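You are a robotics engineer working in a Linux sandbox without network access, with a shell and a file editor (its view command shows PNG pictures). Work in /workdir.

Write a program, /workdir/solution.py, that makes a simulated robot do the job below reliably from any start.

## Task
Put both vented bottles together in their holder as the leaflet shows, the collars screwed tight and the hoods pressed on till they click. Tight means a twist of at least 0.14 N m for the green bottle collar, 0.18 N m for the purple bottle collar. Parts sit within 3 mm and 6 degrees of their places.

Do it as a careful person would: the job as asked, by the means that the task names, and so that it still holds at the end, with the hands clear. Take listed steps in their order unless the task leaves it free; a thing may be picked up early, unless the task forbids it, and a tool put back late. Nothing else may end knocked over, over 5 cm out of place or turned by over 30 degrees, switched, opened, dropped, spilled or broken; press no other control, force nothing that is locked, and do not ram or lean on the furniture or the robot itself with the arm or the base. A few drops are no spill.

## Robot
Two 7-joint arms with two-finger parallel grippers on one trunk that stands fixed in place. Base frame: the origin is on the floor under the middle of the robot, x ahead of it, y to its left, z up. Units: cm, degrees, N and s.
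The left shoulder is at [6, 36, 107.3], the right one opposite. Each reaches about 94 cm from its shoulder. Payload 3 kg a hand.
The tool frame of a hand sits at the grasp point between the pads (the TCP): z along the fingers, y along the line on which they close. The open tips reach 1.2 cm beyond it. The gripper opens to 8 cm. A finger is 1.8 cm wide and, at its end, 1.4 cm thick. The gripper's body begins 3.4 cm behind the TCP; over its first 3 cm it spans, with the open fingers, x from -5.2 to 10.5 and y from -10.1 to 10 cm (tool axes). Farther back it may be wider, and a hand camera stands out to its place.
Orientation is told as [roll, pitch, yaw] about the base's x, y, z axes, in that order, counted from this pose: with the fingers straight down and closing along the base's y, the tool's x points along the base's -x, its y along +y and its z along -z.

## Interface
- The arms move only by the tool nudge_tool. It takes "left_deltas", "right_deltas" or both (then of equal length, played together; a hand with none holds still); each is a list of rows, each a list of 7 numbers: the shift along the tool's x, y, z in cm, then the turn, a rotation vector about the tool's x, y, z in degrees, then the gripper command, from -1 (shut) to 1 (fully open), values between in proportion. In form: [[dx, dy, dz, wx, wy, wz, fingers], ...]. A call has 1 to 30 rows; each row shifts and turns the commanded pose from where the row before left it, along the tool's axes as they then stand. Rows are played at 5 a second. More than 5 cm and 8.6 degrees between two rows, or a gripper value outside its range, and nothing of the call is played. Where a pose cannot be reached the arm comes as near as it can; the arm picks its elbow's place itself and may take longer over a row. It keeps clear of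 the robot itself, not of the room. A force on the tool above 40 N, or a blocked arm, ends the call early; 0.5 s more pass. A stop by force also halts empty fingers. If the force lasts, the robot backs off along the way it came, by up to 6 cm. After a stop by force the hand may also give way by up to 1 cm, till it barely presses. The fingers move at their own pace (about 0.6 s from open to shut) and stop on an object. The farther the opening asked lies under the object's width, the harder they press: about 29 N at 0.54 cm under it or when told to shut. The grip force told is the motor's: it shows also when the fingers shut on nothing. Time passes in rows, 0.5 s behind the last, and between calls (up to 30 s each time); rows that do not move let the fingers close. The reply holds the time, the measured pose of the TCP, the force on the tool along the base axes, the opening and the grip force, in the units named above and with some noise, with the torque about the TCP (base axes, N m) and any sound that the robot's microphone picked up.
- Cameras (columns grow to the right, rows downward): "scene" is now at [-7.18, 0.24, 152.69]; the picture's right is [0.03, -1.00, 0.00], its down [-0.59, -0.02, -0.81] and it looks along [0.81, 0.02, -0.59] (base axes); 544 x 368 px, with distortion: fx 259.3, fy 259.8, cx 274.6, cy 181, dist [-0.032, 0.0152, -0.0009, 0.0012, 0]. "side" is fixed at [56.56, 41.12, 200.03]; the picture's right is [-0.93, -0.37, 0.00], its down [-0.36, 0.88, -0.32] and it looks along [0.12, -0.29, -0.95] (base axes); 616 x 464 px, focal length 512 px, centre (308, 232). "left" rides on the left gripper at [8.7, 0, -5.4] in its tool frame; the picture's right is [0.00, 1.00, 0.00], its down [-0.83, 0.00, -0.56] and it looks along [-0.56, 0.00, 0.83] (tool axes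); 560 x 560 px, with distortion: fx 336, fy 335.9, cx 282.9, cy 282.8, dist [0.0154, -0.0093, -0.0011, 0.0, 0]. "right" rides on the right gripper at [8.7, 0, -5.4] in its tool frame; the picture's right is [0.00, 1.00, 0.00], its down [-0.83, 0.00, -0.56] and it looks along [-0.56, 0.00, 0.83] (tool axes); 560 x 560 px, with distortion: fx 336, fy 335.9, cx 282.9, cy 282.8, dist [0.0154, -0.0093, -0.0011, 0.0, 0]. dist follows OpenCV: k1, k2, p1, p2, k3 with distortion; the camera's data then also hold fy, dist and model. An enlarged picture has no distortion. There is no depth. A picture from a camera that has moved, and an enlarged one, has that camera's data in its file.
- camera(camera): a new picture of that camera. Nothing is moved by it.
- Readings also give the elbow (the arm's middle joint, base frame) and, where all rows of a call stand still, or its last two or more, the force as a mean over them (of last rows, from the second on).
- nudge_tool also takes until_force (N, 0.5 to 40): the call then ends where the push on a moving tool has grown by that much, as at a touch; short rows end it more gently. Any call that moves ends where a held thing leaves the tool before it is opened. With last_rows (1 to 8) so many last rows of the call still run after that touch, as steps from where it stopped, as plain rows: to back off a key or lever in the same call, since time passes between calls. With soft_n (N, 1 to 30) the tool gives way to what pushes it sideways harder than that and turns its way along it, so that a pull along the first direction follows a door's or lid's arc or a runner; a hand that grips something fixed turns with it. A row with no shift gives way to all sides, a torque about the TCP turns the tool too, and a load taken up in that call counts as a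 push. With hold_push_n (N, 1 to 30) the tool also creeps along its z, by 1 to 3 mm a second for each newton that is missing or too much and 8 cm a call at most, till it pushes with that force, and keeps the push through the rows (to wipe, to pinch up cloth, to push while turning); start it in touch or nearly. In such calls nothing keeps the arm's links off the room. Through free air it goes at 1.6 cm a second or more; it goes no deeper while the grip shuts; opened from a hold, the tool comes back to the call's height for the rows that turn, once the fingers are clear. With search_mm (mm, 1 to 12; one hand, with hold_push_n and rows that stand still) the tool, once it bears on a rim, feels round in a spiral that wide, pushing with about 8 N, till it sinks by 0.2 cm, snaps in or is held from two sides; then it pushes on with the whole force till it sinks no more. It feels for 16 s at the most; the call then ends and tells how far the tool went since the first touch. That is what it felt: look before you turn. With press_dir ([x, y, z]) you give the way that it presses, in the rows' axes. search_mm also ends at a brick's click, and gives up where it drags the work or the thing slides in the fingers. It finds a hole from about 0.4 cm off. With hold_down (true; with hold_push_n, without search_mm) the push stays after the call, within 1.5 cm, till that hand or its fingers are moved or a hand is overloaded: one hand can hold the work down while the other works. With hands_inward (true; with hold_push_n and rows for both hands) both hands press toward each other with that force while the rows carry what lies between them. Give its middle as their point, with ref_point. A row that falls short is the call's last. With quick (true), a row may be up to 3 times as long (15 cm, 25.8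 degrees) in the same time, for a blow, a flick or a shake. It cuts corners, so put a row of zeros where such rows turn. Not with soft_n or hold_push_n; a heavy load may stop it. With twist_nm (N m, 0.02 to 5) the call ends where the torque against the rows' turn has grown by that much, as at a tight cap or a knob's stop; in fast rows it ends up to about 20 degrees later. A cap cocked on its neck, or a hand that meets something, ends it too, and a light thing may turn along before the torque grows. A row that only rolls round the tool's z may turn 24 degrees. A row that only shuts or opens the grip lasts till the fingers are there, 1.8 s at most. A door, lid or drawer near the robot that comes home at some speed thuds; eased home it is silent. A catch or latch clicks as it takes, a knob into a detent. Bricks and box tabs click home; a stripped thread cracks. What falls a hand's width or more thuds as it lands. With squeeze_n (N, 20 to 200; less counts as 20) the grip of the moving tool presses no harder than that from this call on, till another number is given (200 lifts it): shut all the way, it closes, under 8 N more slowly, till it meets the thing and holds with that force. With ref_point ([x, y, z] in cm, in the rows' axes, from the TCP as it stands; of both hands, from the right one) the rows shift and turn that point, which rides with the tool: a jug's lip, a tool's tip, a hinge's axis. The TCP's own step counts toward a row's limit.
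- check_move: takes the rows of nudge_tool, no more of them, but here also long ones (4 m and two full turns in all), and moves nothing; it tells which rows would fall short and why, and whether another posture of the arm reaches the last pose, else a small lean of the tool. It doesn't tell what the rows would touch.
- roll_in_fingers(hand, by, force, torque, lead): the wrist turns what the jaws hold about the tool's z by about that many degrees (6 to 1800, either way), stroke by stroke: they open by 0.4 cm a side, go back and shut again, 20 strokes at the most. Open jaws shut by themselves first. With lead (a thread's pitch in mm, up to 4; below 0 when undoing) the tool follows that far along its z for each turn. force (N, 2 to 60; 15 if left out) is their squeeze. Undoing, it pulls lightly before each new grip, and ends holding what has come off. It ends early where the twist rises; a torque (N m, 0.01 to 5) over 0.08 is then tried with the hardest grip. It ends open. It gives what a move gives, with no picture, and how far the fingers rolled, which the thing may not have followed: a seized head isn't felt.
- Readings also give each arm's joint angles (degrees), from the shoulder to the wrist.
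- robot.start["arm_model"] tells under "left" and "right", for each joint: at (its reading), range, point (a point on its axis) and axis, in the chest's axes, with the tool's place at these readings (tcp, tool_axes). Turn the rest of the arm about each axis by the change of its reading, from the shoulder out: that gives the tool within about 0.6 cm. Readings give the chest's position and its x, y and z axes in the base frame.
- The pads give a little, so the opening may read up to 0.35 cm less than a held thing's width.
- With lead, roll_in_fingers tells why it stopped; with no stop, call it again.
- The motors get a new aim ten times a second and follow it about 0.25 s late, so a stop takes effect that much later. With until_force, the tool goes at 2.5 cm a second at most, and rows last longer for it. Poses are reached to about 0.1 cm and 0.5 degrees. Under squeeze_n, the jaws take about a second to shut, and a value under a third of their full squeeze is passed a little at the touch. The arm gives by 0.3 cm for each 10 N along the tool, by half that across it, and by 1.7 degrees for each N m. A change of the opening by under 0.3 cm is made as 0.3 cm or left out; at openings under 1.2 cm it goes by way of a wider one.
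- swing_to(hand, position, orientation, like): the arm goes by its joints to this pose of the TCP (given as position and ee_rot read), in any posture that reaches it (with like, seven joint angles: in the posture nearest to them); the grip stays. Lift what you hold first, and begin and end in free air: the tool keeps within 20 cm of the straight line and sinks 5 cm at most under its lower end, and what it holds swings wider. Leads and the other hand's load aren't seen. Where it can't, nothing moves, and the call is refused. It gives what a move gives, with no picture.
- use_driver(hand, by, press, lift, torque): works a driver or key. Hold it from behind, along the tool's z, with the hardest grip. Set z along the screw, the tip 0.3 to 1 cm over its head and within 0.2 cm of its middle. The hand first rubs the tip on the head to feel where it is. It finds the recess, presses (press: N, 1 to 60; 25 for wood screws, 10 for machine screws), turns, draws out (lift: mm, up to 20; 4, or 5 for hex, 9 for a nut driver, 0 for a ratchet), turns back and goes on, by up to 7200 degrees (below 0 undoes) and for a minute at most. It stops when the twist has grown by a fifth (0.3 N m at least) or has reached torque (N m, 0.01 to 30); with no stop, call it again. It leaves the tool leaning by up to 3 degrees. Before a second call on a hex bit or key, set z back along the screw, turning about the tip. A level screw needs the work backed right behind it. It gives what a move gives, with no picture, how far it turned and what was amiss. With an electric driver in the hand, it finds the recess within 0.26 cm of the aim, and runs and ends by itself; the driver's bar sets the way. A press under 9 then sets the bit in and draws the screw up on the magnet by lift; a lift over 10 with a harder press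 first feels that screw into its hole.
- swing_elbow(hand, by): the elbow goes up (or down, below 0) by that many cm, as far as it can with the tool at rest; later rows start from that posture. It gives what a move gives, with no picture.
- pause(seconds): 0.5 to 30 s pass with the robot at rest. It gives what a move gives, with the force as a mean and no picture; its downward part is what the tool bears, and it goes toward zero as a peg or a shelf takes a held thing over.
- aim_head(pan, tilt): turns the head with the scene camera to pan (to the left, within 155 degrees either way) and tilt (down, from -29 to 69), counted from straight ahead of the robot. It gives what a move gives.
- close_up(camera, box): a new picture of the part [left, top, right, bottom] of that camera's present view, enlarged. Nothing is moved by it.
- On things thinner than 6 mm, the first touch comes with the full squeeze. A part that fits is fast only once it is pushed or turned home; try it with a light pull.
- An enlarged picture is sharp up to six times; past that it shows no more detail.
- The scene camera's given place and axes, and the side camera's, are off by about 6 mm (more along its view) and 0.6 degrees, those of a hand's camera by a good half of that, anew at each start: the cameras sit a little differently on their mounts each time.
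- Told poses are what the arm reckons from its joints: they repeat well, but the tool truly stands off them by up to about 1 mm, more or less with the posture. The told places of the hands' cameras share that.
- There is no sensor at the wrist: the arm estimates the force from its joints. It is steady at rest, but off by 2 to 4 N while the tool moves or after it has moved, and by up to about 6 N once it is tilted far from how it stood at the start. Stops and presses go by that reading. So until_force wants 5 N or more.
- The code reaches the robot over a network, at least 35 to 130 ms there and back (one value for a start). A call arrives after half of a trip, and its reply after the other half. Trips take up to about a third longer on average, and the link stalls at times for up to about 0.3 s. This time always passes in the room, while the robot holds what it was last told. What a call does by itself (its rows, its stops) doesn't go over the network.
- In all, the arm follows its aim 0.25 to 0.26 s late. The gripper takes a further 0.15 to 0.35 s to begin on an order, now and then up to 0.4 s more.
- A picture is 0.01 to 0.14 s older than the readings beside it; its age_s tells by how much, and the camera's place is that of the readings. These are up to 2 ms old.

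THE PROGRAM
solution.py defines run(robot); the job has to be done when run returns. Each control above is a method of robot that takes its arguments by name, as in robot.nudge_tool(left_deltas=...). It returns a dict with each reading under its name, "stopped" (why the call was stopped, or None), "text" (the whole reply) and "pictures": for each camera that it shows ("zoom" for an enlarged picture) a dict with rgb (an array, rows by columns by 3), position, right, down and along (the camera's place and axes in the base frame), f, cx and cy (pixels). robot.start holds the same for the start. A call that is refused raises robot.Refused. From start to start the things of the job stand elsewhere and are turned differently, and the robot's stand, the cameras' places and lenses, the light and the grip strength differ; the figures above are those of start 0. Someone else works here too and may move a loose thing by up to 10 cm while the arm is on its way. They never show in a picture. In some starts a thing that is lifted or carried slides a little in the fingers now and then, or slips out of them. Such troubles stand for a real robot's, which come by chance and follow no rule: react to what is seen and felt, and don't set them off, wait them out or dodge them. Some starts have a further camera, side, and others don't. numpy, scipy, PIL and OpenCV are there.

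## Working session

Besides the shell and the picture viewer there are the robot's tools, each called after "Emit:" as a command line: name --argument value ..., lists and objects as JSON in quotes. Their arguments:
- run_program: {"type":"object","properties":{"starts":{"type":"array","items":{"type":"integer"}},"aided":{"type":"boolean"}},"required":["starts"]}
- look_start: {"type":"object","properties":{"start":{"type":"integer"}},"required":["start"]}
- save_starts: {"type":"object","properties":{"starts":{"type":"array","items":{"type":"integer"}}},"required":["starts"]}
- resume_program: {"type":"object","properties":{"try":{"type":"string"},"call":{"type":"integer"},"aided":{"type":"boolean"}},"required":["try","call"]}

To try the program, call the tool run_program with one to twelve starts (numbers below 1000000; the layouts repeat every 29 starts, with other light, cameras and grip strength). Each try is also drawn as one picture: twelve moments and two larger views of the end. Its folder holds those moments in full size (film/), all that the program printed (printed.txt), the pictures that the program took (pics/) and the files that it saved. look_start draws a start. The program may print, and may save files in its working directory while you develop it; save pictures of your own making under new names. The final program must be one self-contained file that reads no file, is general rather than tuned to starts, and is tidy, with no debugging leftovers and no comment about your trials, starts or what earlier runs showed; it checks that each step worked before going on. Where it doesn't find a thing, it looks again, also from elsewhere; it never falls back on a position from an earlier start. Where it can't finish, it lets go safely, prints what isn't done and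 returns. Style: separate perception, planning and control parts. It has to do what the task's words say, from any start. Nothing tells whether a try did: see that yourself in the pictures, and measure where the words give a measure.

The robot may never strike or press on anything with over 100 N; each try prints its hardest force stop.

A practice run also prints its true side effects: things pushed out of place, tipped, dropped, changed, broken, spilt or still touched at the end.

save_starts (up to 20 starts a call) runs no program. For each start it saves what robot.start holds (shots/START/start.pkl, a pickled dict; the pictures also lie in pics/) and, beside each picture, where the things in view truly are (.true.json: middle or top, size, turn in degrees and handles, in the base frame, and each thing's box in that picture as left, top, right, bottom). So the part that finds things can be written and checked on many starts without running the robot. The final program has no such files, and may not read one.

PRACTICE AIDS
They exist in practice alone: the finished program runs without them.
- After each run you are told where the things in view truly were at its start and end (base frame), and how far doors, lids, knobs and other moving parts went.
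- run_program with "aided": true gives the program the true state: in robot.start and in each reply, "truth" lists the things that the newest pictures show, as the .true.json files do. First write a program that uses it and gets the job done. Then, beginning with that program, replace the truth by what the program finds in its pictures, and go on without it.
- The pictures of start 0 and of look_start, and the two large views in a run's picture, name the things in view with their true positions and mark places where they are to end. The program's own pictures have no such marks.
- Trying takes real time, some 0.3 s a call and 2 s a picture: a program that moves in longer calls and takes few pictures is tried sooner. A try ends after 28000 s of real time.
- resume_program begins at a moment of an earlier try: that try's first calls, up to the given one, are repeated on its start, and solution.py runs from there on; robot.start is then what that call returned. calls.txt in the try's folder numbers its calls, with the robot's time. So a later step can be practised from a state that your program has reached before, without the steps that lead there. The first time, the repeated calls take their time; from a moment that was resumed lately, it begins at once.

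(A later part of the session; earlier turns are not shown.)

Emit:
run_program --starts '[59,60,62,63,64,66,69,70,71,72,43,34]'

```text
start 59: the program ran to its end; ended at 811 s after 547 calls; force stops 0; side effects: none; picture: runs/050_start59/film.png
truly, at the start (base frame, cm): twin bottle holder middle [76.9, 2.7, 92.8], turned -85.0 degrees; tall vented bottle middle [74.8, 33.2, 98.1], turned -90.0 degrees; wide vent tube middle [75.3, 41.2, 98.1], turned -180.0 degrees; wide latex teat middle [67.4, 25.2, 93.4], turned -180.0 degrees; short vented bottle middle [77.0, -22.7, 96.6], turned -79.0 degrees; narrow vent tube middle [79.1, -30.5, 96.6], turned -169.0 degrees; narrow latex teat middle [68.1, -16.4, 93.4], turned -169.0 degrees; green bottle collar middle [74.9, 24.7, 92.5], turned -180.0 degrees; green teat hood middle [66.8, 33.2, 93.6], turned -180.0 degrees; purple bottle collar middle [75.4, -14.4, 92.5], turned -169.0 degrees; purple teat hood middle [69.2, -24.3, 93.6], turned -169.0 degrees; short bottle rack middle [73.0, -23.0, 94.7], turned -79.0 degrees; tall bottle rack middle [70.9, 32.7, 96.2], turned -90.0 degrees; bottle leaflet middle [90.8, 35.9, 104.3], turned -91.0 degrees; dark coffee pod middle [91.0, -34.0, 92.3], turned -90.0 degrees; coffee bean dish middle [94.0, -18.0, 93.3], turned -90.0 degrees
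truly, at the end (base frame, cm): twin bottle holder middle [76.7, 2.7, 92.8], turned -85.0 degrees; tall vented bottle middle [76.4, 7.8, 98.5], turned -112.0 degrees; wide vent tube middle [76.4, 7.9, 101.0], turned 152.0 degrees; wide latex teat middle [76.5, 7.8, 107.5], turned 146.0 degrees; short vented bottle middle [77.1, -2.4, 97.0], turned -67.0 degrees; narrow vent tube middle [77.2, -2.4, 99.5], turned -148.0 degrees; narrow latex teat middle [77.2, -2.4, 104.5], turned -152.0 degrees; green bottle collar middle [76.4, 7.8, 105.2], turned -93.0 degrees; green teat hood middle [76.4, 7.8, 108.0], turned 165.0 degrees; purple bottle collar middle [77.1, -2.4, 102.2], turned -14.0 degrees; purple teat hood middle [77.1, -2.4, 105.0], turned -152.0 degrees; tall bottle rack middle [70.9, 32.7, 96.2], turned -90.0 degrees; short bottle rack middle [73.0, -23.1, 94.7], turned -79.0 degrees
plan left 25 turn 50 lean 5 25 2.2
plan right 5 turn 35 lean 10 65 0.0
Both bottles are together.
calls 547 pics 82 real 1780 cpu 45

start 60: the program ran to its end; ended at 794 s after 527 calls; force stops 0; side effects: none; picture: runs/050_start60/film.png
truly, at the start (base frame, cm): twin bottle holder middle [73.3, 3.1, 92.8], turned -98.0 degrees; tall vented bottle middle [75.3, 28.3, 98.1], turned -90.0 degrees; wide vent tube middle [75.7, 36.3, 98.1], turned -180.0 degrees; wide latex teat middle [67.8, 20.2, 93.4], turned -180.0 degrees; short vented bottle middle [80.2, -23.2, 96.6], turned -95.0 degrees; narrow vent tube middle [80.1, -31.2, 96.6], turned 175.0 degrees; narrow latex teat middle [73.4, -14.6, 93.4], turned 175.0 degrees; green bottle collar middle [75.3, 19.8, 92.5], turned -180.0 degrees; green teat hood middle [67.3, 28.2, 93.6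], turned -180.0 degrees; purple bottle collar middle [80.9, -14.7, 92.5], turned 175.0 degrees; purple teat hood middle [72.2, -22.5, 93.6], turned 175.0 degrees; tall bottle rack middle [71.3, 27.8, 96.2], turned -90.0 degrees; short bottle rack middle [76.3, -22.4, 94.7], turned -95.0 degrees; bottle leaflet middle [91.5, 38.5, 104.3], turned -90.0 degrees; dark coffee pod middle [91.0, -34.0, 92.3], turned -90.0 degrees; mild coffee pod middle [91.0, -39.5, 92.3], turned -90.0 degrees
truly, at the end (base frame, cm): twin bottle holder middle [73.3, 3.1, 92.8], turned -98.0 degrees; tall vented bottle middle [73.8, 8.3, 98.5], turned -120.0 degrees; wide vent tube middle [73.8, 8.3, 101.0], turned 160.0 degrees; wide latex teat middle [73.8, 8.2, 107.5], turned 148.0 degrees; short vented bottle middle [72.5, -2.0, 97.0], turned -80.0 degrees; narrow vent tube middle [72.5, -2.0, 99.5], turned -169.0 degrees; narrow latex teat middle [72.5, -1.9, 104.5], turned 159.0 degrees; green bottle collar middle [73.8, 8.3, 105.2], turned -45.0 degrees; green teat hood middle [73.8, 8.3, 108.0], turned 165.0 degrees; purple bottle collar middle [72.5, -2.0, 102.2], turned -77.0 degrees; purple teat hood middle [72.5, -2.0, 105.0], turned -169.0 degrees; tall bottle rack middle [71.3, 27.7, 96.2], turned -90.0 degrees; short bottle rack middle [76.3, -22.3, 94.7], turned -95.0 degrees
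plan left 25 turn 50 lean 0 25 0.0
plan right -10 turn 25 lean 0 75 0.0
Both bottles are together.
calls 527 pics 82 real 1702 cpu 45

start 62: the program ran to its end; ended at 830 s after 550 calls; force stops 0; side effects: none; picture: runs/050_start62/film.png
truly, at the start (base frame, cm): twin bottle holder middle [78.1, 4.7, 92.8], turned -87.0 degrees; tall vented bottle middle [75.7, 29.3, 98.1], turned -89.0 degrees; wide vent tube middle [76.1, 37.3, 98.1], turned -179.0 degrees; wide latex teat middle [68.4, 21.2, 93.4], turned -179.0 degrees; short vented bottle middle [78.1, -21.5, 96.6], turned -87.0 degrees; narrow vent tube middle [79.0, -29.5, 96.6], turned -177.0 degrees; narrow latex teat middle [70.1, -14.0, 93.4], turned -177.0 degrees; green bottle collar middle [75.9, 20.8, 92.5], turned -179.0 degrees; green teat hood middle [67.7, 29.1, 93.6], turned -179.0 degrees; purple bottle collar middle [77.6, -13.1, 92.5], turned -177.0 degrees; purple teat hood middle [70.1, -22.0, 93.6], turned -177.0 degrees; short bottle rack middle [74.0, -21.3, 94.7], turned -87.0 degrees; tall bottle rack middle [71.8, 28.7, 96.2], turned -89.0 degrees
truly, at the end (base frame, cm): twin bottle holder middle [78.0, 4.9, 92.8], turned -87.0 degrees; tall vented bottle middle [77.7, 10.0, 98.5], turned -121.0 degrees; wide vent tube middle [77.8, 10.0, 101.0], turned 165.0 degrees; wide latex teat middle [77.7, 10.0, 107.5], turned 159.0 degrees; short vented bottle middle [78.2, -0.3, 97.0], turned -73.0 degrees; narrow vent tube middle [78.2, -0.3, 99.5], turned -158.0 degrees; narrow latex teat middle [78.3, -0.3, 104.5], turned -155.0 degrees; green bottle collar middle [77.7, 10.0, 105.2], turned -76.0 degrees; green teat hood middle [77.7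, 10.0, 108.0], turned 168.0 degrees; purple bottle collar middle [78.2, -0.3, 102.2], turned -14.0 degrees; purple teat hood middle [78.2, -0.3, 105.0], turned -163.0 degrees; tall bottle rack middle [71.8, 28.7, 96.2], turned -89.0 degrees; short bottle rack middle [74.0, -21.3, 94.7], turned -87.0 degrees
plan left 5 turn 45 lean 10 20 2.2
plan right 0 turn 30 lean 10 65 0.0
Both bottles are together.
calls 550 pics 82 real 1859 cpu 45

start 63: the program ran to its end; ended at 879 s after 617 calls; force stops 0; side effects: none; picture: runs/050_start63/film.png
truly, at the start (base frame, cm): twin bottle holder middle [74.4, 2.9, 92.8], turned -92.0 degrees; tall vented bottle middle [75.6, 28.3, 98.1], turned -93.0 degrees; wide vent tube middle [76.5, 36.3, 98.1], turned 177.0 degrees; wide latex teat middle [67.7, 20.7, 93.4], turned 177.0 degrees; short vented bottle middle [79.2, -21.9, 96.6], turned -79.0 degrees; narrow vent tube middle [81.2, -29.6, 96.6], turned -169.0 degrees; narrow latex teat middle [70.4, -15.4, 93.4], turned -169.0 degrees; green bottle collar middle [75.2, 19.8, 92.5], turned 177.0 degrees; green teat hood middle [67.6, 28.7, 93.6], turned 177.0 degrees; purple bottle collar middle [77.6, -13.5, 92.5], turned -169.0 degrees; purple teat hood middle [71.4, -23.4, 93.6], turned -169.0 degrees; short bottle rack middle [75.2, -22.1, 94.7], turned -79.0 degrees; tall bottle rack middle [71.6, 28.0, 96.2], turned -93.0 degrees; bottle leaflet middle [91.5, 38.5, 104.3], turned -90.0 degrees; coffee bean dish middle [94.0, -18.0, 93.3], turned -90.0 degrees; dark coffee pod middle [91.0, -34.0, 92.3], turned -90.0 degrees
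truly, at the end (base frame, cm): twin bottle holder middle [74.5, 2.9, 92.8], turned -92.0 degrees; tall vented bottle middle [74.5, 8.1, 98.5], turned -110.0 degrees; wide vent tube middle [74.5, 8.1, 101.0], turned 154.0 degrees; wide latex teat middle [74.6, 8.1, 107.5], turned 147.0 degrees; short vented bottle middle [74.4, -2.4, 97.0], turned -74.0 degrees; narrow vent tube middle [74.3, -2.4, 99.5], turned -161.0 degrees; narrow latex teat middle [74.4, -2.3, 104.5], turned -163.0 degrees; green bottle collar middle [74.5, 8.1, 105.2], turned -67.0 degrees; green teat hood middle [74.5, 8.1, 108.0], turned 163.0 degrees; purple bottle collar middle [74.4, -2.4, 102.2], turned -79.0 degrees; purple teat hood middle [74.4, -2.4, 105.0], turned -155.0 degrees; tall bottle rack middle [71.6, 28.1, 96.2], turned -93.0 degrees; short bottle rack middle [75.2, -22.1, 94.7], turned -79.0 degrees
plan left 25 turn 50 lean 0 15 0.0
plan right 0 turn 35 lean 0 70 0.0
Both bottles are together.
calls 617 pics 82 real 2041 cpu 44

start 64: the program ran to its end; ended at 849 s after 559 calls; force stops 0; side effects: none; picture: runs/050_start64/film.png
truly, at the start (base frame, cm): twin bottle holder middle [78.6, 2.3, 92.8], turned -91.0 degrees; tall vented bottle middle [76.5, 29.0, 98.1], turned -90.0 degrees; wide vent tube middle [77.0, 37.0, 98.1], turned 180.0 degrees; wide latex teat middle [69.0, 21.0, 93.4], turned 180.0 degrees; short vented bottle middle [80.6, -25.5, 96.6], turned -89.0 degrees; narrow vent tube middle [81.2, -33.5, 96.6], turned -179.0 degrees; narrow latex teat middle [73.0, -17.6, 93.4], turned -179.0 degrees; green bottle collar middle [76.5, 20.5, 92.5], turned 180.0 degrees; green teat hood middle [68.5, 29.0, 93.6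], turned 180.0 degrees; purple bottle collar middle [80.5, -17.0, 92.5], turned -179.0 degrees; purple teat hood middle [72.6, -25.6, 93.6], turned -179.0 degrees; tall bottle rack middle [72.5, 28.5, 96.2], turned -90.0 degrees
truly, at the end (base frame, cm): twin bottle holder middle [78.6, 2.4, 92.8], turned -91.0 degrees; tall vented bottle middle [78.7, 7.4, 98.5], turned -113.0 degrees; wide vent tube middle [78.7, 7.5, 101.0], turned 159.0 degrees; wide latex teat middle [78.7, 7.5, 107.5], turned 153.0 degrees; short vented bottle middle [78.6, -2.8, 97.0], turned -79.0 degrees; narrow vent tube middle [78.5, -2.8, 99.5], turned -160.0 degrees; narrow latex teat middle [78.5, -2.7, 104.5], turned -162.0 degrees; green bottle collar middle [78.7, 7.4, 105.2], turned -73.0 degrees; green teat hood middle [78.7, 7.4, 108.0], turned 165.0 degrees; purple bottle collar middle [78.6, -2.8, 102.2], turned -77.0 degrees; purple teat hood middle [78.6, -2.8, 105.0], turned -165.0 degrees; tall bottle rack middle [72.5, 28.5, 96.2], turned -90.0 degrees; short bottle rack middle [76.6, -25.1, 94.7], turned -89.0 degrees
Trouble: the hands have no room to tighten the purple collar
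plan left 20 turn 55 lean 10 35 2.2
plan right -15 turn 10 lean 10 60 0.0
Both bottles are together.
calls 559 pics 84 real 1901 cpu 46

start 66: the program ran to its end; ended at 839 s after 558 calls; force stops 0; side effects: none; picture: runs/050_start66/film.png
truly, at the start (base frame, cm): twin bottle holder middle [70.1, 4.4, 92.8], turned -84.0 degrees; tall vented bottle middle [76.5, 29.0, 98.1], turned -90.0 degrees; wide vent tube middle [77.0, 37.0, 98.1], turned 180.0 degrees; wide latex teat middle [69.0, 21.0, 93.4], turned 180.0 degrees; short vented bottle middle [77.5, -21.2, 96.6], turned -91.0 degrees; narrow vent tube middle [77.9, -29.2, 96.6], turned 179.0 degrees; narrow latex teat middle [70.1, -13.1, 93.4], turned 179.0 degrees; green bottle collar middle [76.5, 20.5, 92.5], turned 180.0 degrees; green teat hood middle [68.5, 29.0, 93.6], turned 180.0 degrees; purple bottle collar middle [77.6, -12.7, 92.5], turned 179.0 degrees; purple teat hood middle [69.5, -21.1, 93.6], turned 179.0 degrees; short bottle rack middle [73.5, -20.7, 94.7], turned -91.0 degrees; tall bottle rack middle [72.5, 28.5, 96.2], turned -90.0 degrees
truly, at the end (base frame, cm): twin bottle holder middle [70.3, 4.5, 92.8], turned -85.0 degrees; tall vented bottle middle [69.9, 9.5, 98.5], turned -121.0 degrees; wide vent tube middle [69.9, 9.5, 101.0], turned 158.0 degrees; wide latex teat middle [69.9, 9.5, 107.5], turned -167.0 degrees; short vented bottle middle [70.7, -0.8, 97.0], turned -76.0 degrees; narrow vent tube middle [70.7, -0.7, 99.5], turned -163.0 degrees; narrow latex teat middle [70.8, -0.8, 104.5], turned 167.0 degrees; green bottle collar middle [69.9, 9.5, 105.3], turned -44.0 degrees; green teat hood middle [69.9, 9.5, 108.0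], turned 161.0 degrees; purple bottle collar middle [70.7, -0.8, 102.2], turned -57.0 degrees; purple teat hood middle [70.7, -0.8, 105.0], turned -166.0 degrees; tall bottle rack middle [72.5, 28.5, 96.2], turned -90.0 degrees; short bottle rack middle [73.5, -20.7, 94.7], turned -91.0 degrees
plan left 25 turn 55 lean 0 15 0.0
plan right 5 turn 40 lean 0 75 0.0
Both bottles are together.
calls 558 pics 82 real 1910 cpu 45

start 69: the program ran to its end; ended at 832 s after 525 calls; force stops 0; side effects: none; picture: runs/050_start69/film.png
truly, at the start (base frame, cm): twin bottle holder middle [72.0, 3.4, 92.8], turned -95.0 degrees; tall vented bottle middle [75.1, 29.0, 98.1], turned -90.0 degrees; wide vent tube middle [75.6, 37.0, 98.1], turned -180.0 degrees; wide latex teat middle [67.7, 20.9, 93.4], turned -180.0 degrees; short vented bottle middle [79.0, -22.2, 96.6], turned -86.0 degrees; narrow vent tube middle [80.0, -30.1, 96.6], turned -176.0 degrees; narrow latex teat middle [70.9, -14.7, 93.4], turned -176.0 degrees; green bottle collar middle [75.2, 20.5, 92.5], turned -180.0 degrees; green teat hood middle [67.1, 28.9, 93.6], turned -180.0 degrees; purple bottle collar middle [78.4, -13.7, 92.5], turned -176.0 degrees; purple teat hood middle [71.0, -22.8, 93.6], turned -176.0 degrees; tall bottle rack middle [71.1, 28.5, 96.2], turned -90.0 degrees; bottle leaflet middle [91.5, 38.5, 104.3], turned -90.0 degrees; short bottle rack middle [74.9, -22.0, 94.7], turned -86.0 degrees
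truly, at the end (base frame, cm): twin bottle holder middle [72.0, 3.5, 92.8], turned -95.0 degrees; tall vented bottle middle [72.5, 8.7, 98.5], turned -128.0 degrees; wide vent tube middle [72.5, 8.7, 101.0], turned 159.0 degrees; wide latex teat middle [72.5, 8.7, 107.5], turned -176.0 degrees; short vented bottle middle [71.7, -1.6, 97.0], turned -68.0 degrees; narrow vent tube middle [71.7, -1.5, 99.5], turned -154.0 degrees; narrow latex teat middle [71.7, -1.5, 104.5], turned 170.0 degrees; green bottle collar middle [72.5, 8.7, 105.2], turned -128.0 degrees; green teat hood middle [72.5, 8.7, 108.0], turned 165.0 degrees; purple bottle collar middle [71.7, -1.6, 102.2], turned -24.0 degrees; purple teat hood middle [71.7, -1.6, 105.0], turned -157.0 degrees; tall bottle rack middle [71.1, 28.5, 96.2], turned -90.0 degrees; short bottle rack middle [74.9, -22.0, 94.7], turned -86.0 degrees
plan left 25 turn 50 lean 5 30 2.2
Trouble: the green collar has been moved
plan right -5 turn 30 lean 0 75 0.0
Both bottles are together.
calls 525 pics 88 real 1812 cpu 48

start 70: the program ran to its end; ended at 851 s after 543 calls; force stops 0; side effects: none; picture: runs/050_start70/film.png
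truly, at the start (base frame, cm): twin bottle holder middle [76.1, 2.2, 92.8], turned -87.0 degrees; tall vented bottle middle [76.5, 29.0, 98.1], turned -90.0 degrees; wide vent tube middle [77.0, 37.0, 98.1], turned 180.0 degrees; wide latex teat middle [69.0, 21.0, 93.4], turned 180.0 degrees; short vented bottle middle [78.2, -25.0, 96.6], turned -104.0 degrees; narrow vent tube middle [76.7, -32.9, 96.6], turned 166.0 degrees; narrow latex teat middle [72.9, -15.4, 93.4], turned 166.0 degrees; green bottle collar middle [76.5, 20.5, 92.5], turned 180.0 degrees; green teat hood middle [68.5, 29.0, 93.6], turned 180.0 degrees; purple bottle collar middle [80.3, -16.8, 92.5], turned 166.0 degrees; purple teat hood middle [70.4, -23.1, 93.6], turned 166.0 degrees; short bottle rack middle [74.4, -23.6, 94.7], turned -104.0 degrees; tall bottle rack middle [72.5, 28.5, 96.2], turned -90.0 degrees
truly, at the end (base frame, cm): twin bottle holder middle [76.1, 2.2, 92.8], turned -87.0 degrees; tall vented bottle middle [75.8, 7.4, 98.5], turned -122.0 degrees; wide vent tube middle [75.8, 7.4, 101.0], turned 158.0 degrees; wide latex teat middle [75.8, 7.4, 107.5], turned 145.0 degrees; short vented bottle middle [76.5, -3.1, 97.0], turned -96.0 degrees; narrow vent tube middle [76.4, -3.1, 99.5], turned -145.0 degrees; narrow latex teat middle [76.4, -3.1, 104.5], turned -163.0 degrees; green bottle collar middle [75.8, 7.4, 105.2], turned -46.0 degrees; green teat hood middle [75.8, 7.4, 108.0], turned 165.0 degrees; purple bottle collar middle [76.5, -3.1, 102.2], turned -24.0 degrees; purple teat hood middle [76.5, -3.1, 105.0], turned -179.0 degrees; tall bottle rack middle [72.5, 28.5, 96.2], turned -90.0 degrees; short bottle rack middle [74.4, -23.6, 94.7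], turned -104.0 degrees
Trouble: the green bottle has shifted
plan left 25 turn 50 lean 5 25 2.2
plan right -10 turn 25 lean 5 70 0.0
Both bottles are together.
calls 543 pics 91 real 1832 cpu 52

start 71: the program ran to its end; ended at 906 s after 598 calls; force stops 0; side effects: none; picture: runs/050_start71/film.png
truly, at the start (base frame, cm): twin bottle holder middle [70.3, 5.2, 92.8], turned -86.0 degrees; tall vented bottle middle [75.5, 32.1, 98.1], turned -89.0 degrees; wide vent tube middle [75.9, 40.1, 98.1], turned -179.0 degrees; wide latex teat middle [68.1, 24.0, 93.4], turned -179.0 degrees; short vented bottle middle [79.9, -25.0, 96.6], turned -82.0 degrees; narrow vent tube middle [81.5, -32.8, 96.6], turned -172.0 degrees; narrow latex teat middle [71.4, -18.1, 93.4], turned -172.0 degrees; green bottle collar middle [75.6, 23.6, 92.5], turned -179.0 degrees; green teat hood middle [67.5, 32.0, 93.6], turned -179.0 degrees; purple bottle collar middle [78.8, -16.5, 92.5], turned -172.0 degrees; purple teat hood middle [72.0, -26.1, 93.6], turned -172.0 degrees; short bottle rack middle [75.9, -25.0, 94.7], turned -82.0 degrees; tall bottle rack middle [71.5, 31.5, 96.2], turned -89.0 degrees
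truly, at the end (base frame, cm): twin bottle holder middle [70.3, 5.2, 92.8], turned -86.0 degrees; tall vented bottle middle [69.9, 10.3, 98.5], turned -122.0 degrees; wide vent tube middle [70.0, 10.3, 101.0], turned 88.0 degrees; wide latex teat middle [69.9, 10.3, 107.5], turned 49.0 degrees; short vented bottle middle [70.6, 0.1, 97.0], turned -91.0 degrees; narrow vent tube middle [70.6, 0.1, 99.5], turned -148.0 degrees; narrow latex teat middle [70.6, 0.1, 104.5], turned -152.0 degrees; green bottle collar middle [69.9, 10.3, 105.3], turned 139.0 degrees; green teat hood middle [69.9, 10.3, 108.0], turned 166.0 degrees; purple bottle collar middle [70.6, 0.1, 102.2], turned 12.0 degrees; purple teat hood middle [70.6, 0.1, 105.0], turned -153.0 degrees; tall bottle rack middle [71.5, 31.5, 96.2], turned -89.0 degrees; short bottle rack middle [75.9, -25.0, 94.7], turned -82.0 degrees
Trouble: the purple bottle slipped out of the fingers
plan right 55 turn 80 lean 0 45 0.0
Trouble: the green collar slipped out of the fingers
plan right 5 turn 40 lean 0 75 0.0
Trouble: the green collar is not where it was
plan right -5 turn 30 lean 0 75 0.0
Both bottles are together.
calls 598 pics 87 real 1947 cpu 46

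start 72: the program ran to its end; ended at 833 s after 527 calls; force stops 0; side effects: none; picture: runs/050_start72/film.png
truly, at the start (base frame, cm): twin bottle holder middle [69.2, 4.4, 92.8], turned -101.0 degrees; tall vented bottle middle [76.3, 30.3, 98.1], turned -91.0 degrees; wide vent tube middle [76.9, 38.3, 98.1], turned 179.0 degrees; wide latex teat middle [68.6, 22.5, 93.4], turned 179.0 degrees; short vented bottle middle [80.2, -21.5, 96.6], turned -92.0 degrees; narrow vent tube middle [80.4, -29.6, 96.6], turned 178.0 degrees; narrow latex teat middle [72.9, -13.3, 93.4], turned 178.0 degrees; green bottle collar middle [76.1, 21.8, 92.5], turned 179.0 degrees; green teat hood middle [68.3, 30.5, 93.6], turned 179.0 degrees; purple bottle collar middle [80.5, -13.0, 92.5], turned 178.0 degrees; purple teat hood middle [72.2, -21.3, 93.6], turned 178.0 degrees; short bottle rack middle [76.2, -20.9, 94.7], turned -92.0 degrees; tall bottle rack middle [72.3, 29.9, 96.2], turned -91.0 degrees; coffee bean dish middle [94.0, -18.0, 93.3], turned -90.0 degrees
truly, at the end (base frame, cm): twin bottle holder middle [69.1, 4.6, 92.8], turned -101.0 degrees; tall vented bottle middle [70.1, 9.8, 98.5], turned -124.0 degrees; wide vent tube middle [70.2, 9.8, 101.0], turned 151.0 degrees; wide latex teat middle [70.2, 9.8, 107.5], turned -158.0 degrees; short vented bottle middle [68.1, -0.5, 97.0], turned -80.0 degrees; narrow vent tube middle [68.0, -0.6, 99.5], turned -157.0 degrees; narrow latex teat middle [68.0, -0.6, 104.5], turned 171.0 degrees; green bottle collar middle [70.1, 9.8, 105.2], turned -116.0 degrees; green teat hood middle [70.1, 9.8, 108.0], turned 164.0 degrees; purple bottle collar middle [68.1, -0.5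, 102.2], turned -35.0 degrees; purple teat hood middle [68.1, -0.5, 105.0], turned -160.0 degrees; tall bottle rack middle [72.3, 29.9, 96.2], turned -91.0 degrees; short bottle rack middle [76.2, -20.9, 94.7], turned -92.0 degrees
plan right 35 turn 60 lean 5 50 2.2
plan right -10 turn 25 lean 0 75 0.0
Trouble: the purple hood has been moved
Both bottles are together.
calls 527 pics 88 real 1760 cpu 48

start 43: the program ran to its end; ended at 713 s after 457 calls; force stops 0; side effects: none; picture: runs/050_start43/film.png
truly, at the start (base frame, cm): twin bottle holder middle [69.2, 4.4, 92.8], turned -101.0 degrees; tall vented bottle middle [76.3, 30.4, 98.1], turned -91.0 degrees; wide vent tube middle [76.9, 38.4, 98.1], turned 179.0 degrees; wide latex teat middle [68.6, 22.5, 93.4], turned 179.0 degrees; short vented bottle middle [80.2, -21.5, 96.6], turned -92.0 degrees; narrow vent tube middle [80.4, -29.5, 96.6], turned 178.0 degrees; narrow latex teat middle [72.9, -13.3, 93.4], turned 178.0 degrees; green bottle collar middle [76.1, 21.9, 92.5], turned 179.0 degrees; green teat hood middle [68.3, 30.5, 93.6], turned 179.0 degrees; purple bottle collar middle [80.5, -13.0, 92.5], turned 178.0 degrees; purple teat hood middle [72.2, -21.3, 93.6], turned 178.0 degrees; tall bottle rack middle [72.3, 29.9, 96.2], turned -91.0 degrees; short bottle rack middle [76.2, -20.9, 94.7], turned -92.0 degrees; bottle leaflet middle [91.5, 38.5, 104.3], turned -90.0 degrees
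truly, at the end (base frame, cm): twin bottle holder middle [69.0, 4.5, 92.8], turned -102.0 degrees; tall vented bottle middle [70.1, 9.7, 98.5], turned -119.0 degrees; wide vent tube middle [70.0, 9.7, 101.0], turned 155.0 degrees; wide latex teat middle [70.0, 9.7, 107.5], turned -165.0 degrees; short vented bottle middle [68.0, -0.6, 97.0], turned -73.0 degrees; narrow vent tube middle [68.1, -0.6, 99.5], turned -88.0 degrees; narrow latex teat middle [68.1, -0.6, 104.5], turned -33.0 degrees; green bottle collar middle [70.1, 9.7, 105.3], turned 13.0 degrees; green teat hood middle [70.1, 9.7, 108.0], turned 163.0 degrees; purple bottle collar middle [68.0, -0.6, 102.2], turned -23.0 degrees; purple teat hood middle [68.0, -0.6, 105.0], turned -168.0 degrees; tall bottle rack middle [72.3, 30.0, 96.2], turned -91.0 degrees; short bottle rack middle [76.2, -20.9, 94.7], turned -92.0 degrees
Trouble: the purple teat has been moved
plan right 30 turn 55 lean 5 45 2.2
plan right -15 turn 20 lean 0 70 0.0
Both bottles are together.
calls 457 pics 88 real 1595 cpu 49

start 34: the program ran to its end; ended at 865 s after 582 calls; force stops 0; side effects: none; picture: runs/050_start34/film.png
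truly, at the start (base frame, cm): twin bottle holder middle [74.4, 2.9, 92.8], turned -92.0 degrees; tall vented bottle middle [75.6, 28.3, 98.1], turned -93.0 degrees; wide vent tube middle [76.5, 36.3, 98.1], turned 177.0 degrees; wide latex teat middle [67.7, 20.7, 93.4], turned 177.0 degrees; short vented bottle middle [79.2, -21.9, 96.6], turned -79.0 degrees; narrow vent tube middle [81.2, -29.6, 96.6], turned -169.0 degrees; narrow latex teat middle [70.4, -15.4, 93.4], turned -169.0 degrees; green bottle collar middle [75.2, 19.8, 92.5], turned 177.0 degrees; green teat hood middle [67.6, 28.7, 93.6], turned 177.0 degrees; purple bottle collar middle [77.6, -13.5, 92.5], turned -169.0 degrees; purple teat hood middle [71.4, -23.4, 93.6], turned -169.0 degrees; tall bottle rack middle [71.6, 28.0, 96.2], turned -93.0 degrees; short bottle rack middle [75.2, -22.1, 94.7], turned -79.0 degrees; bottle leaflet middle [91.5, 38.5, 104.3], turned -90.0 degrees
truly, at the end (base frame, cm): twin bottle holder middle [74.4, 2.9, 92.8], turned -92.0 degrees; tall vented bottle middle [74.6, 8.2, 98.5], turned -109.0 degrees; wide vent tube middle [74.6, 8.1, 101.0], turned 152.0 degrees; wide latex teat middle [74.6, 8.2, 107.5], turned 133.0 degrees; short vented bottle middle [74.2, -2.3, 97.0], turned -68.0 degrees; narrow vent tube middle [74.2, -2.2, 99.5], turned -154.0 degrees; narrow latex teat middle [74.2, -2.2, 104.5], turned -156.0 degrees; green bottle collar middle [74.6, 8.2, 105.2], turned -99.0 degrees; green teat hood middle [74.6, 8.2, 108.0], turned 162.0 degrees; purple bottle collar middle [74.2, -2.3, 102.2], turned -53.0 degrees; purple teat hood middle [74.2, -2.3, 105.0], turned -154.0 degrees; tall bottle rack middle [71.6, 28.0, 96.2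], turned -93.0 degrees; short bottle rack middle [75.2, -22.1, 94.7], turned -79.0 degrees
plan left 25 turn 50 lean 0 20 0.0
plan right -5 turn 30 lean 0 75 0.0
Both bottles are together.
calls 582 pics 82 real 1960 cpu 43
```

```bash
cd /workdir; grep -n -B7 -A3 "slipped" runs/050_start71/trace.txt | cut -c1-210; echo; grep -n -B16 -A22 "not where it was" runs/050_start71/trace.txt | cut -c1-190; echo; grep -n -B6 -A16 "no room" runs/050_start64/trace.txt | cut -c1-170
```

```text
74-29 r 2  [79.85, -25.02, 103.44] [  0. -20.  10.] F [-0.6, -0.2, -1.7] Tz -0.24 w 3.25 23.2 j -14 30 27 91 -18 42 8 
75-30 r 11  [70.73, -0.04, 117.06] [ -0. -20.  30.] F [0.9, 1.1, -3.1] Tz -0.15 w 3.25 23.2 j 0 26 37 79 -19 59 9 
76-31 camera {'camera': 'right'}
77-     see_held purple bottle True  q 0.82 0.0s
78-     see_holder True  q 0.70 0.1s
79-32 r 7  [70.38, 0.04, 112.2] [ -0. -20.  30.] F [-0.4, -0.4, -0.9] Tz -0.09 w 0.14 0.1 j 0 26 36 87 -20 52 10 STOP stopped in row 4 (right hand): the held thing left the tool; the commanded pose is now the h
80-33 r 2  [70.38, 0.03, 112.2] [ -0. -20.  30.] F [-1.4, 1.0, -1.7] Tz -0.12 w 0.0 24.3 j 0 26 36 87 -20 52 10 
81:# Trouble: the purple bottle slipped out of the fingers
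82-34 r 2  [70.41, 0.0, 115.51] [ -0. -20.  30.] F [-0.6, 0.8, -0.2] Tz -0.17 w 0.0 23.3 j 0 25 36 83 -18 56 9 
83-35 r 7  [63.69, 8.58, 115.35] [  0. -10. -15.] F [-0.4, 0.0, -1.4] Tz -0.15 w 0.0 23.6 j 21 32 27 65 -23 80 62 
84-36 camera {'camera': 'right'}
--
475-299 l 3 {'until_force': 10} [75.56, 23.51, 93.59] [  0. -10. -35.] F [0.4, 0.9, -0.2] Tz -0.01 w 6.55 0.1 j -130 -43 130 94 46 53 -51 
476-300 camera {'camera': 'left'}
477-     see_again green collar True  q 0.91 0.1s
478-301 l 1 {'squeeze_n': 60} [75.56, 23.49, 93.61] [  0. -10. -35.] F [0.4, 0.8, -0.3] Tz -0.01 w 5.24 29.9 j -130 -43 130 94 46 53 -51 
479-302 l 2  [75.52, 23.49, 95.58] [  0. -10. -35.] F [0.7, 1.3, -1.7] Tz -0.03 w 5.24 29.7 j -129 -42 128 93 45 55 -50 
480-303 l 9  [69.88, 10.15, 113.88] [  0. -10. -20.] F [0.6, 0.2, 1.6] Tz -0.18 w 1.26 0.0 j -109 -31 116 86 30 70 -14 STOP stopped in row 9 (left hand): the held thing left the tool; the commanded pose is now 
481-304 l 2  [69.9, 10.16, 113.86] [  0. -10. -20.] F [-0.6, -0.8, 1.9] Tz -0.03 w 0.0 23.4 j -109 -31 116 86 30 70 -14 
482:# Trouble: the green collar slipped out of the fingers
483-305 l 2  [69.88, 10.2, 116.75] [  0. -10. -20.] F [-1.6, 2.4, -3.0] Tz -0.04 w 0.0 23.3 j -110 -30 116 82 30 74 -14 
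484-306 l 6  [63.61, 1.78, 116.66] [  0. -10.  15.] F [0.8, -0.1, -0.4] Tz -0.12 w 0.0 23.7 j -93 -34 106 84 28 76 29 
485-307 camera {'camera': 'left'}

493-     sits green collar True [0.42 0.31 0.53] tilt 1.5 q 0.45 0.0s
494-     see_seated green collar True   q 0.45 0.1s
495-# plan right 5 turn 40 lean 0 75 0.0
496-310 l 10  [69.86, 10.37, 112.48] [ 0. -0. 40.] F [0.0, 0.7, -1.4] Tz 0.1 w 6.47 0.0 j -113 -43 110 74 39 88 42 
497-311 camera {'camera': 'left'}
498-     see_collar True   q 0.44 0.1s
499-312 l 4 {'until_force': 10} [69.81, 10.24, 108.76] [ 0. -0. 40.] F [0.3, 0.8, 1.8] Tz 0.08 w 6.47 0.1 j -112 -43 112 79 39 82 41 
500-313 l 1 {'until_force': 10} [69.84, 10.36, 108.78] [ 0. -0. 40.] F [0.2, -0.3, 0.7] Tz 0.05 w 6.47 0.2 j -112 -43 112 79 39 82 41 
501-314 camera {'camera': 'left'}
502-     see_collar True   q 0.39 0.2s
503-315 l 2 {'until_force': 10} [69.81, 10.26, 108.79] [-0.  0. 40.] F [1.0, 0.2, -1.1] Tz -0.01 w 6.47 0.0 j -112 -43 112 79 40 82 41 
504-316 camera {'camera': 'left'}
505-     see_collar True   q 0.43 0.2s
506-317 l 3 {'until_force': 10} [69.82, 10.26, 106.47] [ 0. -0. 40.] F [1.7, 1.5, -0.6] Tz 0.08 w 6.47 0.2 j -111 -44 113 81 41 80 40 
507-318 camera {'camera': 'left'}
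508-     see_collar False   q 0.27 0.2s
509:# Trouble: the green collar is not where it was
510-319 l 3  [69.84, 10.28, 112.52] [ 0. -0. 40.] F [0.0, 0.9, -0.1] Tz 0.13 w 6.47 0.0 j -113 -43 111 74 39 87 42 
511-320 l 5  [63.77, 2.13, 114.26] [  0. -10.  15.] F [-1.8, 0.8, 0.5] Tz -0.03 w 6.47 0.1 j -92 -35 106 87 29 73 28 
512-321 camera {'camera': 'left'}
513-322 l 7  [65.91, 9.84, 115.35] [ -0.  -5. -25.] F [1.3, -1.2, 0.6] Tz 0.1 w 6.47 0.0 j -103 -27 112 88 27 76 -17 
514-323 camera {'camera': 'left'}
515-     see_holder True  q 0.67 0.1s
516-     see_stack True  q 0.79 0.0s
517-     sits purple collar True [ 0.08  0.   -0.07] tilt 0.2 q 0.85 0.0s
518-     see_seated purple collar True   q 0.85 0.1s
519-     see_stack True  q 0.78 0.0s
520-     sits green collar True [-0.21 -0.12  0.83] tilt 4.0 q 0.41 0.0s
521-     see_seated green collar True   q 0.41 0.2s
522-# plan right -5 turn 30 lean 0 75 0.0
523-324 l 8  [69.75, 10.17, 112.45] [ 0.  0. 30.] F [0.6, 0.0, -1.7] Tz 0.16 w 6.47 0.0 j -114 -42 112 73 39 87 33 
524-325 camera {'camera': 'left'}
525-     see_collar True   q 0.43 0.2s
526-326 l 4 {'until_force': 10} [69.95, 10.33, 108.66] [ 0. -0. 30.] F [0.5, -0.3, 1.6] Tz 0.01 w 6.47 0.0 j -112 -44 112 79 40 82 31 
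527-327 camera {'camera': 'left'}
528-     see_collar True   q 0.40 0.2s
529-328 l 2 {'until_force': 10} [69.88, 10.37, 108.83] [ 0. -0. 30.] F [1.2, 0.7, 0.6] Tz 0.04 w 6.47 0.0 j -112 -43 112 79 40 82 30 
530-329 l 1 {'until_force': 10} [69.94, 10.19, 108.71] [ 0.  0. 30.] F [0.4, 2.1, -1.2] Tz -0.04 w 6.47 0.1 j -113 -44 112 78 40 83 31 
531-330 l 1 {'until_force': 10} [69.96, 10.33, 108.68] [ 0. -0. 30.] F [1.0, 1.5, -0.1] Tz 0.01 w 6.47 0.1 j -112 -44 112 79 40 82 31 

277-161 r 2  [78.46, -2.99, 106.33] [  1. -15.  25.] F [0.6, 2.9, -0.1] Tz 0.09 w 5.49 0.0 j 4 43 31 64 -22 62 9 
278-162 r 1  [78.52, -2.95, 106.63] [  1. -15.  25.] F [0.1, 2.7, -0.1] Tz -0.02 w 5.49 0.1 j 5 43 31 64 -22 62 9 
279-163 camera {'camera': 'right'}
280-     see_stack True  q 0.75 0.0s
281-     sits purple collar True [-0.12 -0.    0.11] tilt 0.7 q 0.82 0.0s
282-     see_seated purple collar True   q 0.82 0.1s
283:# Trouble: the hands have no room to tighten the purple collar
284-164 r 3  [78.55, -2.95, 112.47] [  1. -15.  25.] F [-0.1, 0.5, 0.3] Tz 0.18 w 5.49 0.1 j 7 43 30 54 -21 71 7 
285-165 r 7  [63.67, 5.53, 114.24] [  0. -10. -15.] F [-0.6, 1.6, -0.9] Tz 0.05 w 5.49 0.0 j 18 27 25 74 -20 75 60 
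286-166 camera {'camera': 'right'}
287-167 r 7  [65.99, -2.37, 115.34] [ 0. -5. 25.] F [-0.6, 0.8, -0.3] Tz 0.2 w 5.49 0.0 j 3 24 34 79 -14 76 11 
288-168 camera {'camera': 'right'}
289-     see_holder True  q 0.64 0.1s
290-     see_stack True  q 0.77 0.0s
291-     sits purple collar True [ 0.37 -0.16 -0.33] tilt 0.3 q 0.87 0.0s
292-     see_seated purple collar True   q 0.87 0.1s
293-     see_stack True  q 0.82 0.0s
294-     sits green teat True [ 0.08 -0.07 -0.01] tilt 0.8 q 0.89 0.0s
295-     see_seated green teat True   q 0.89 0.1s
296-# plan left 20 turn 55 lean 10 35 2.2
297-169 r 5  [78.32, -2.93, 112.34] [ -1. -12.  55.] F [-0.9, 0.4, -0.3] Tz 0.02 w 5.49 0.0 j 9 50 33 43 -21 80 -24 
298-170 camera {'camera': 'right'}
299-     see_collar True   q 0.83 0.1s
```

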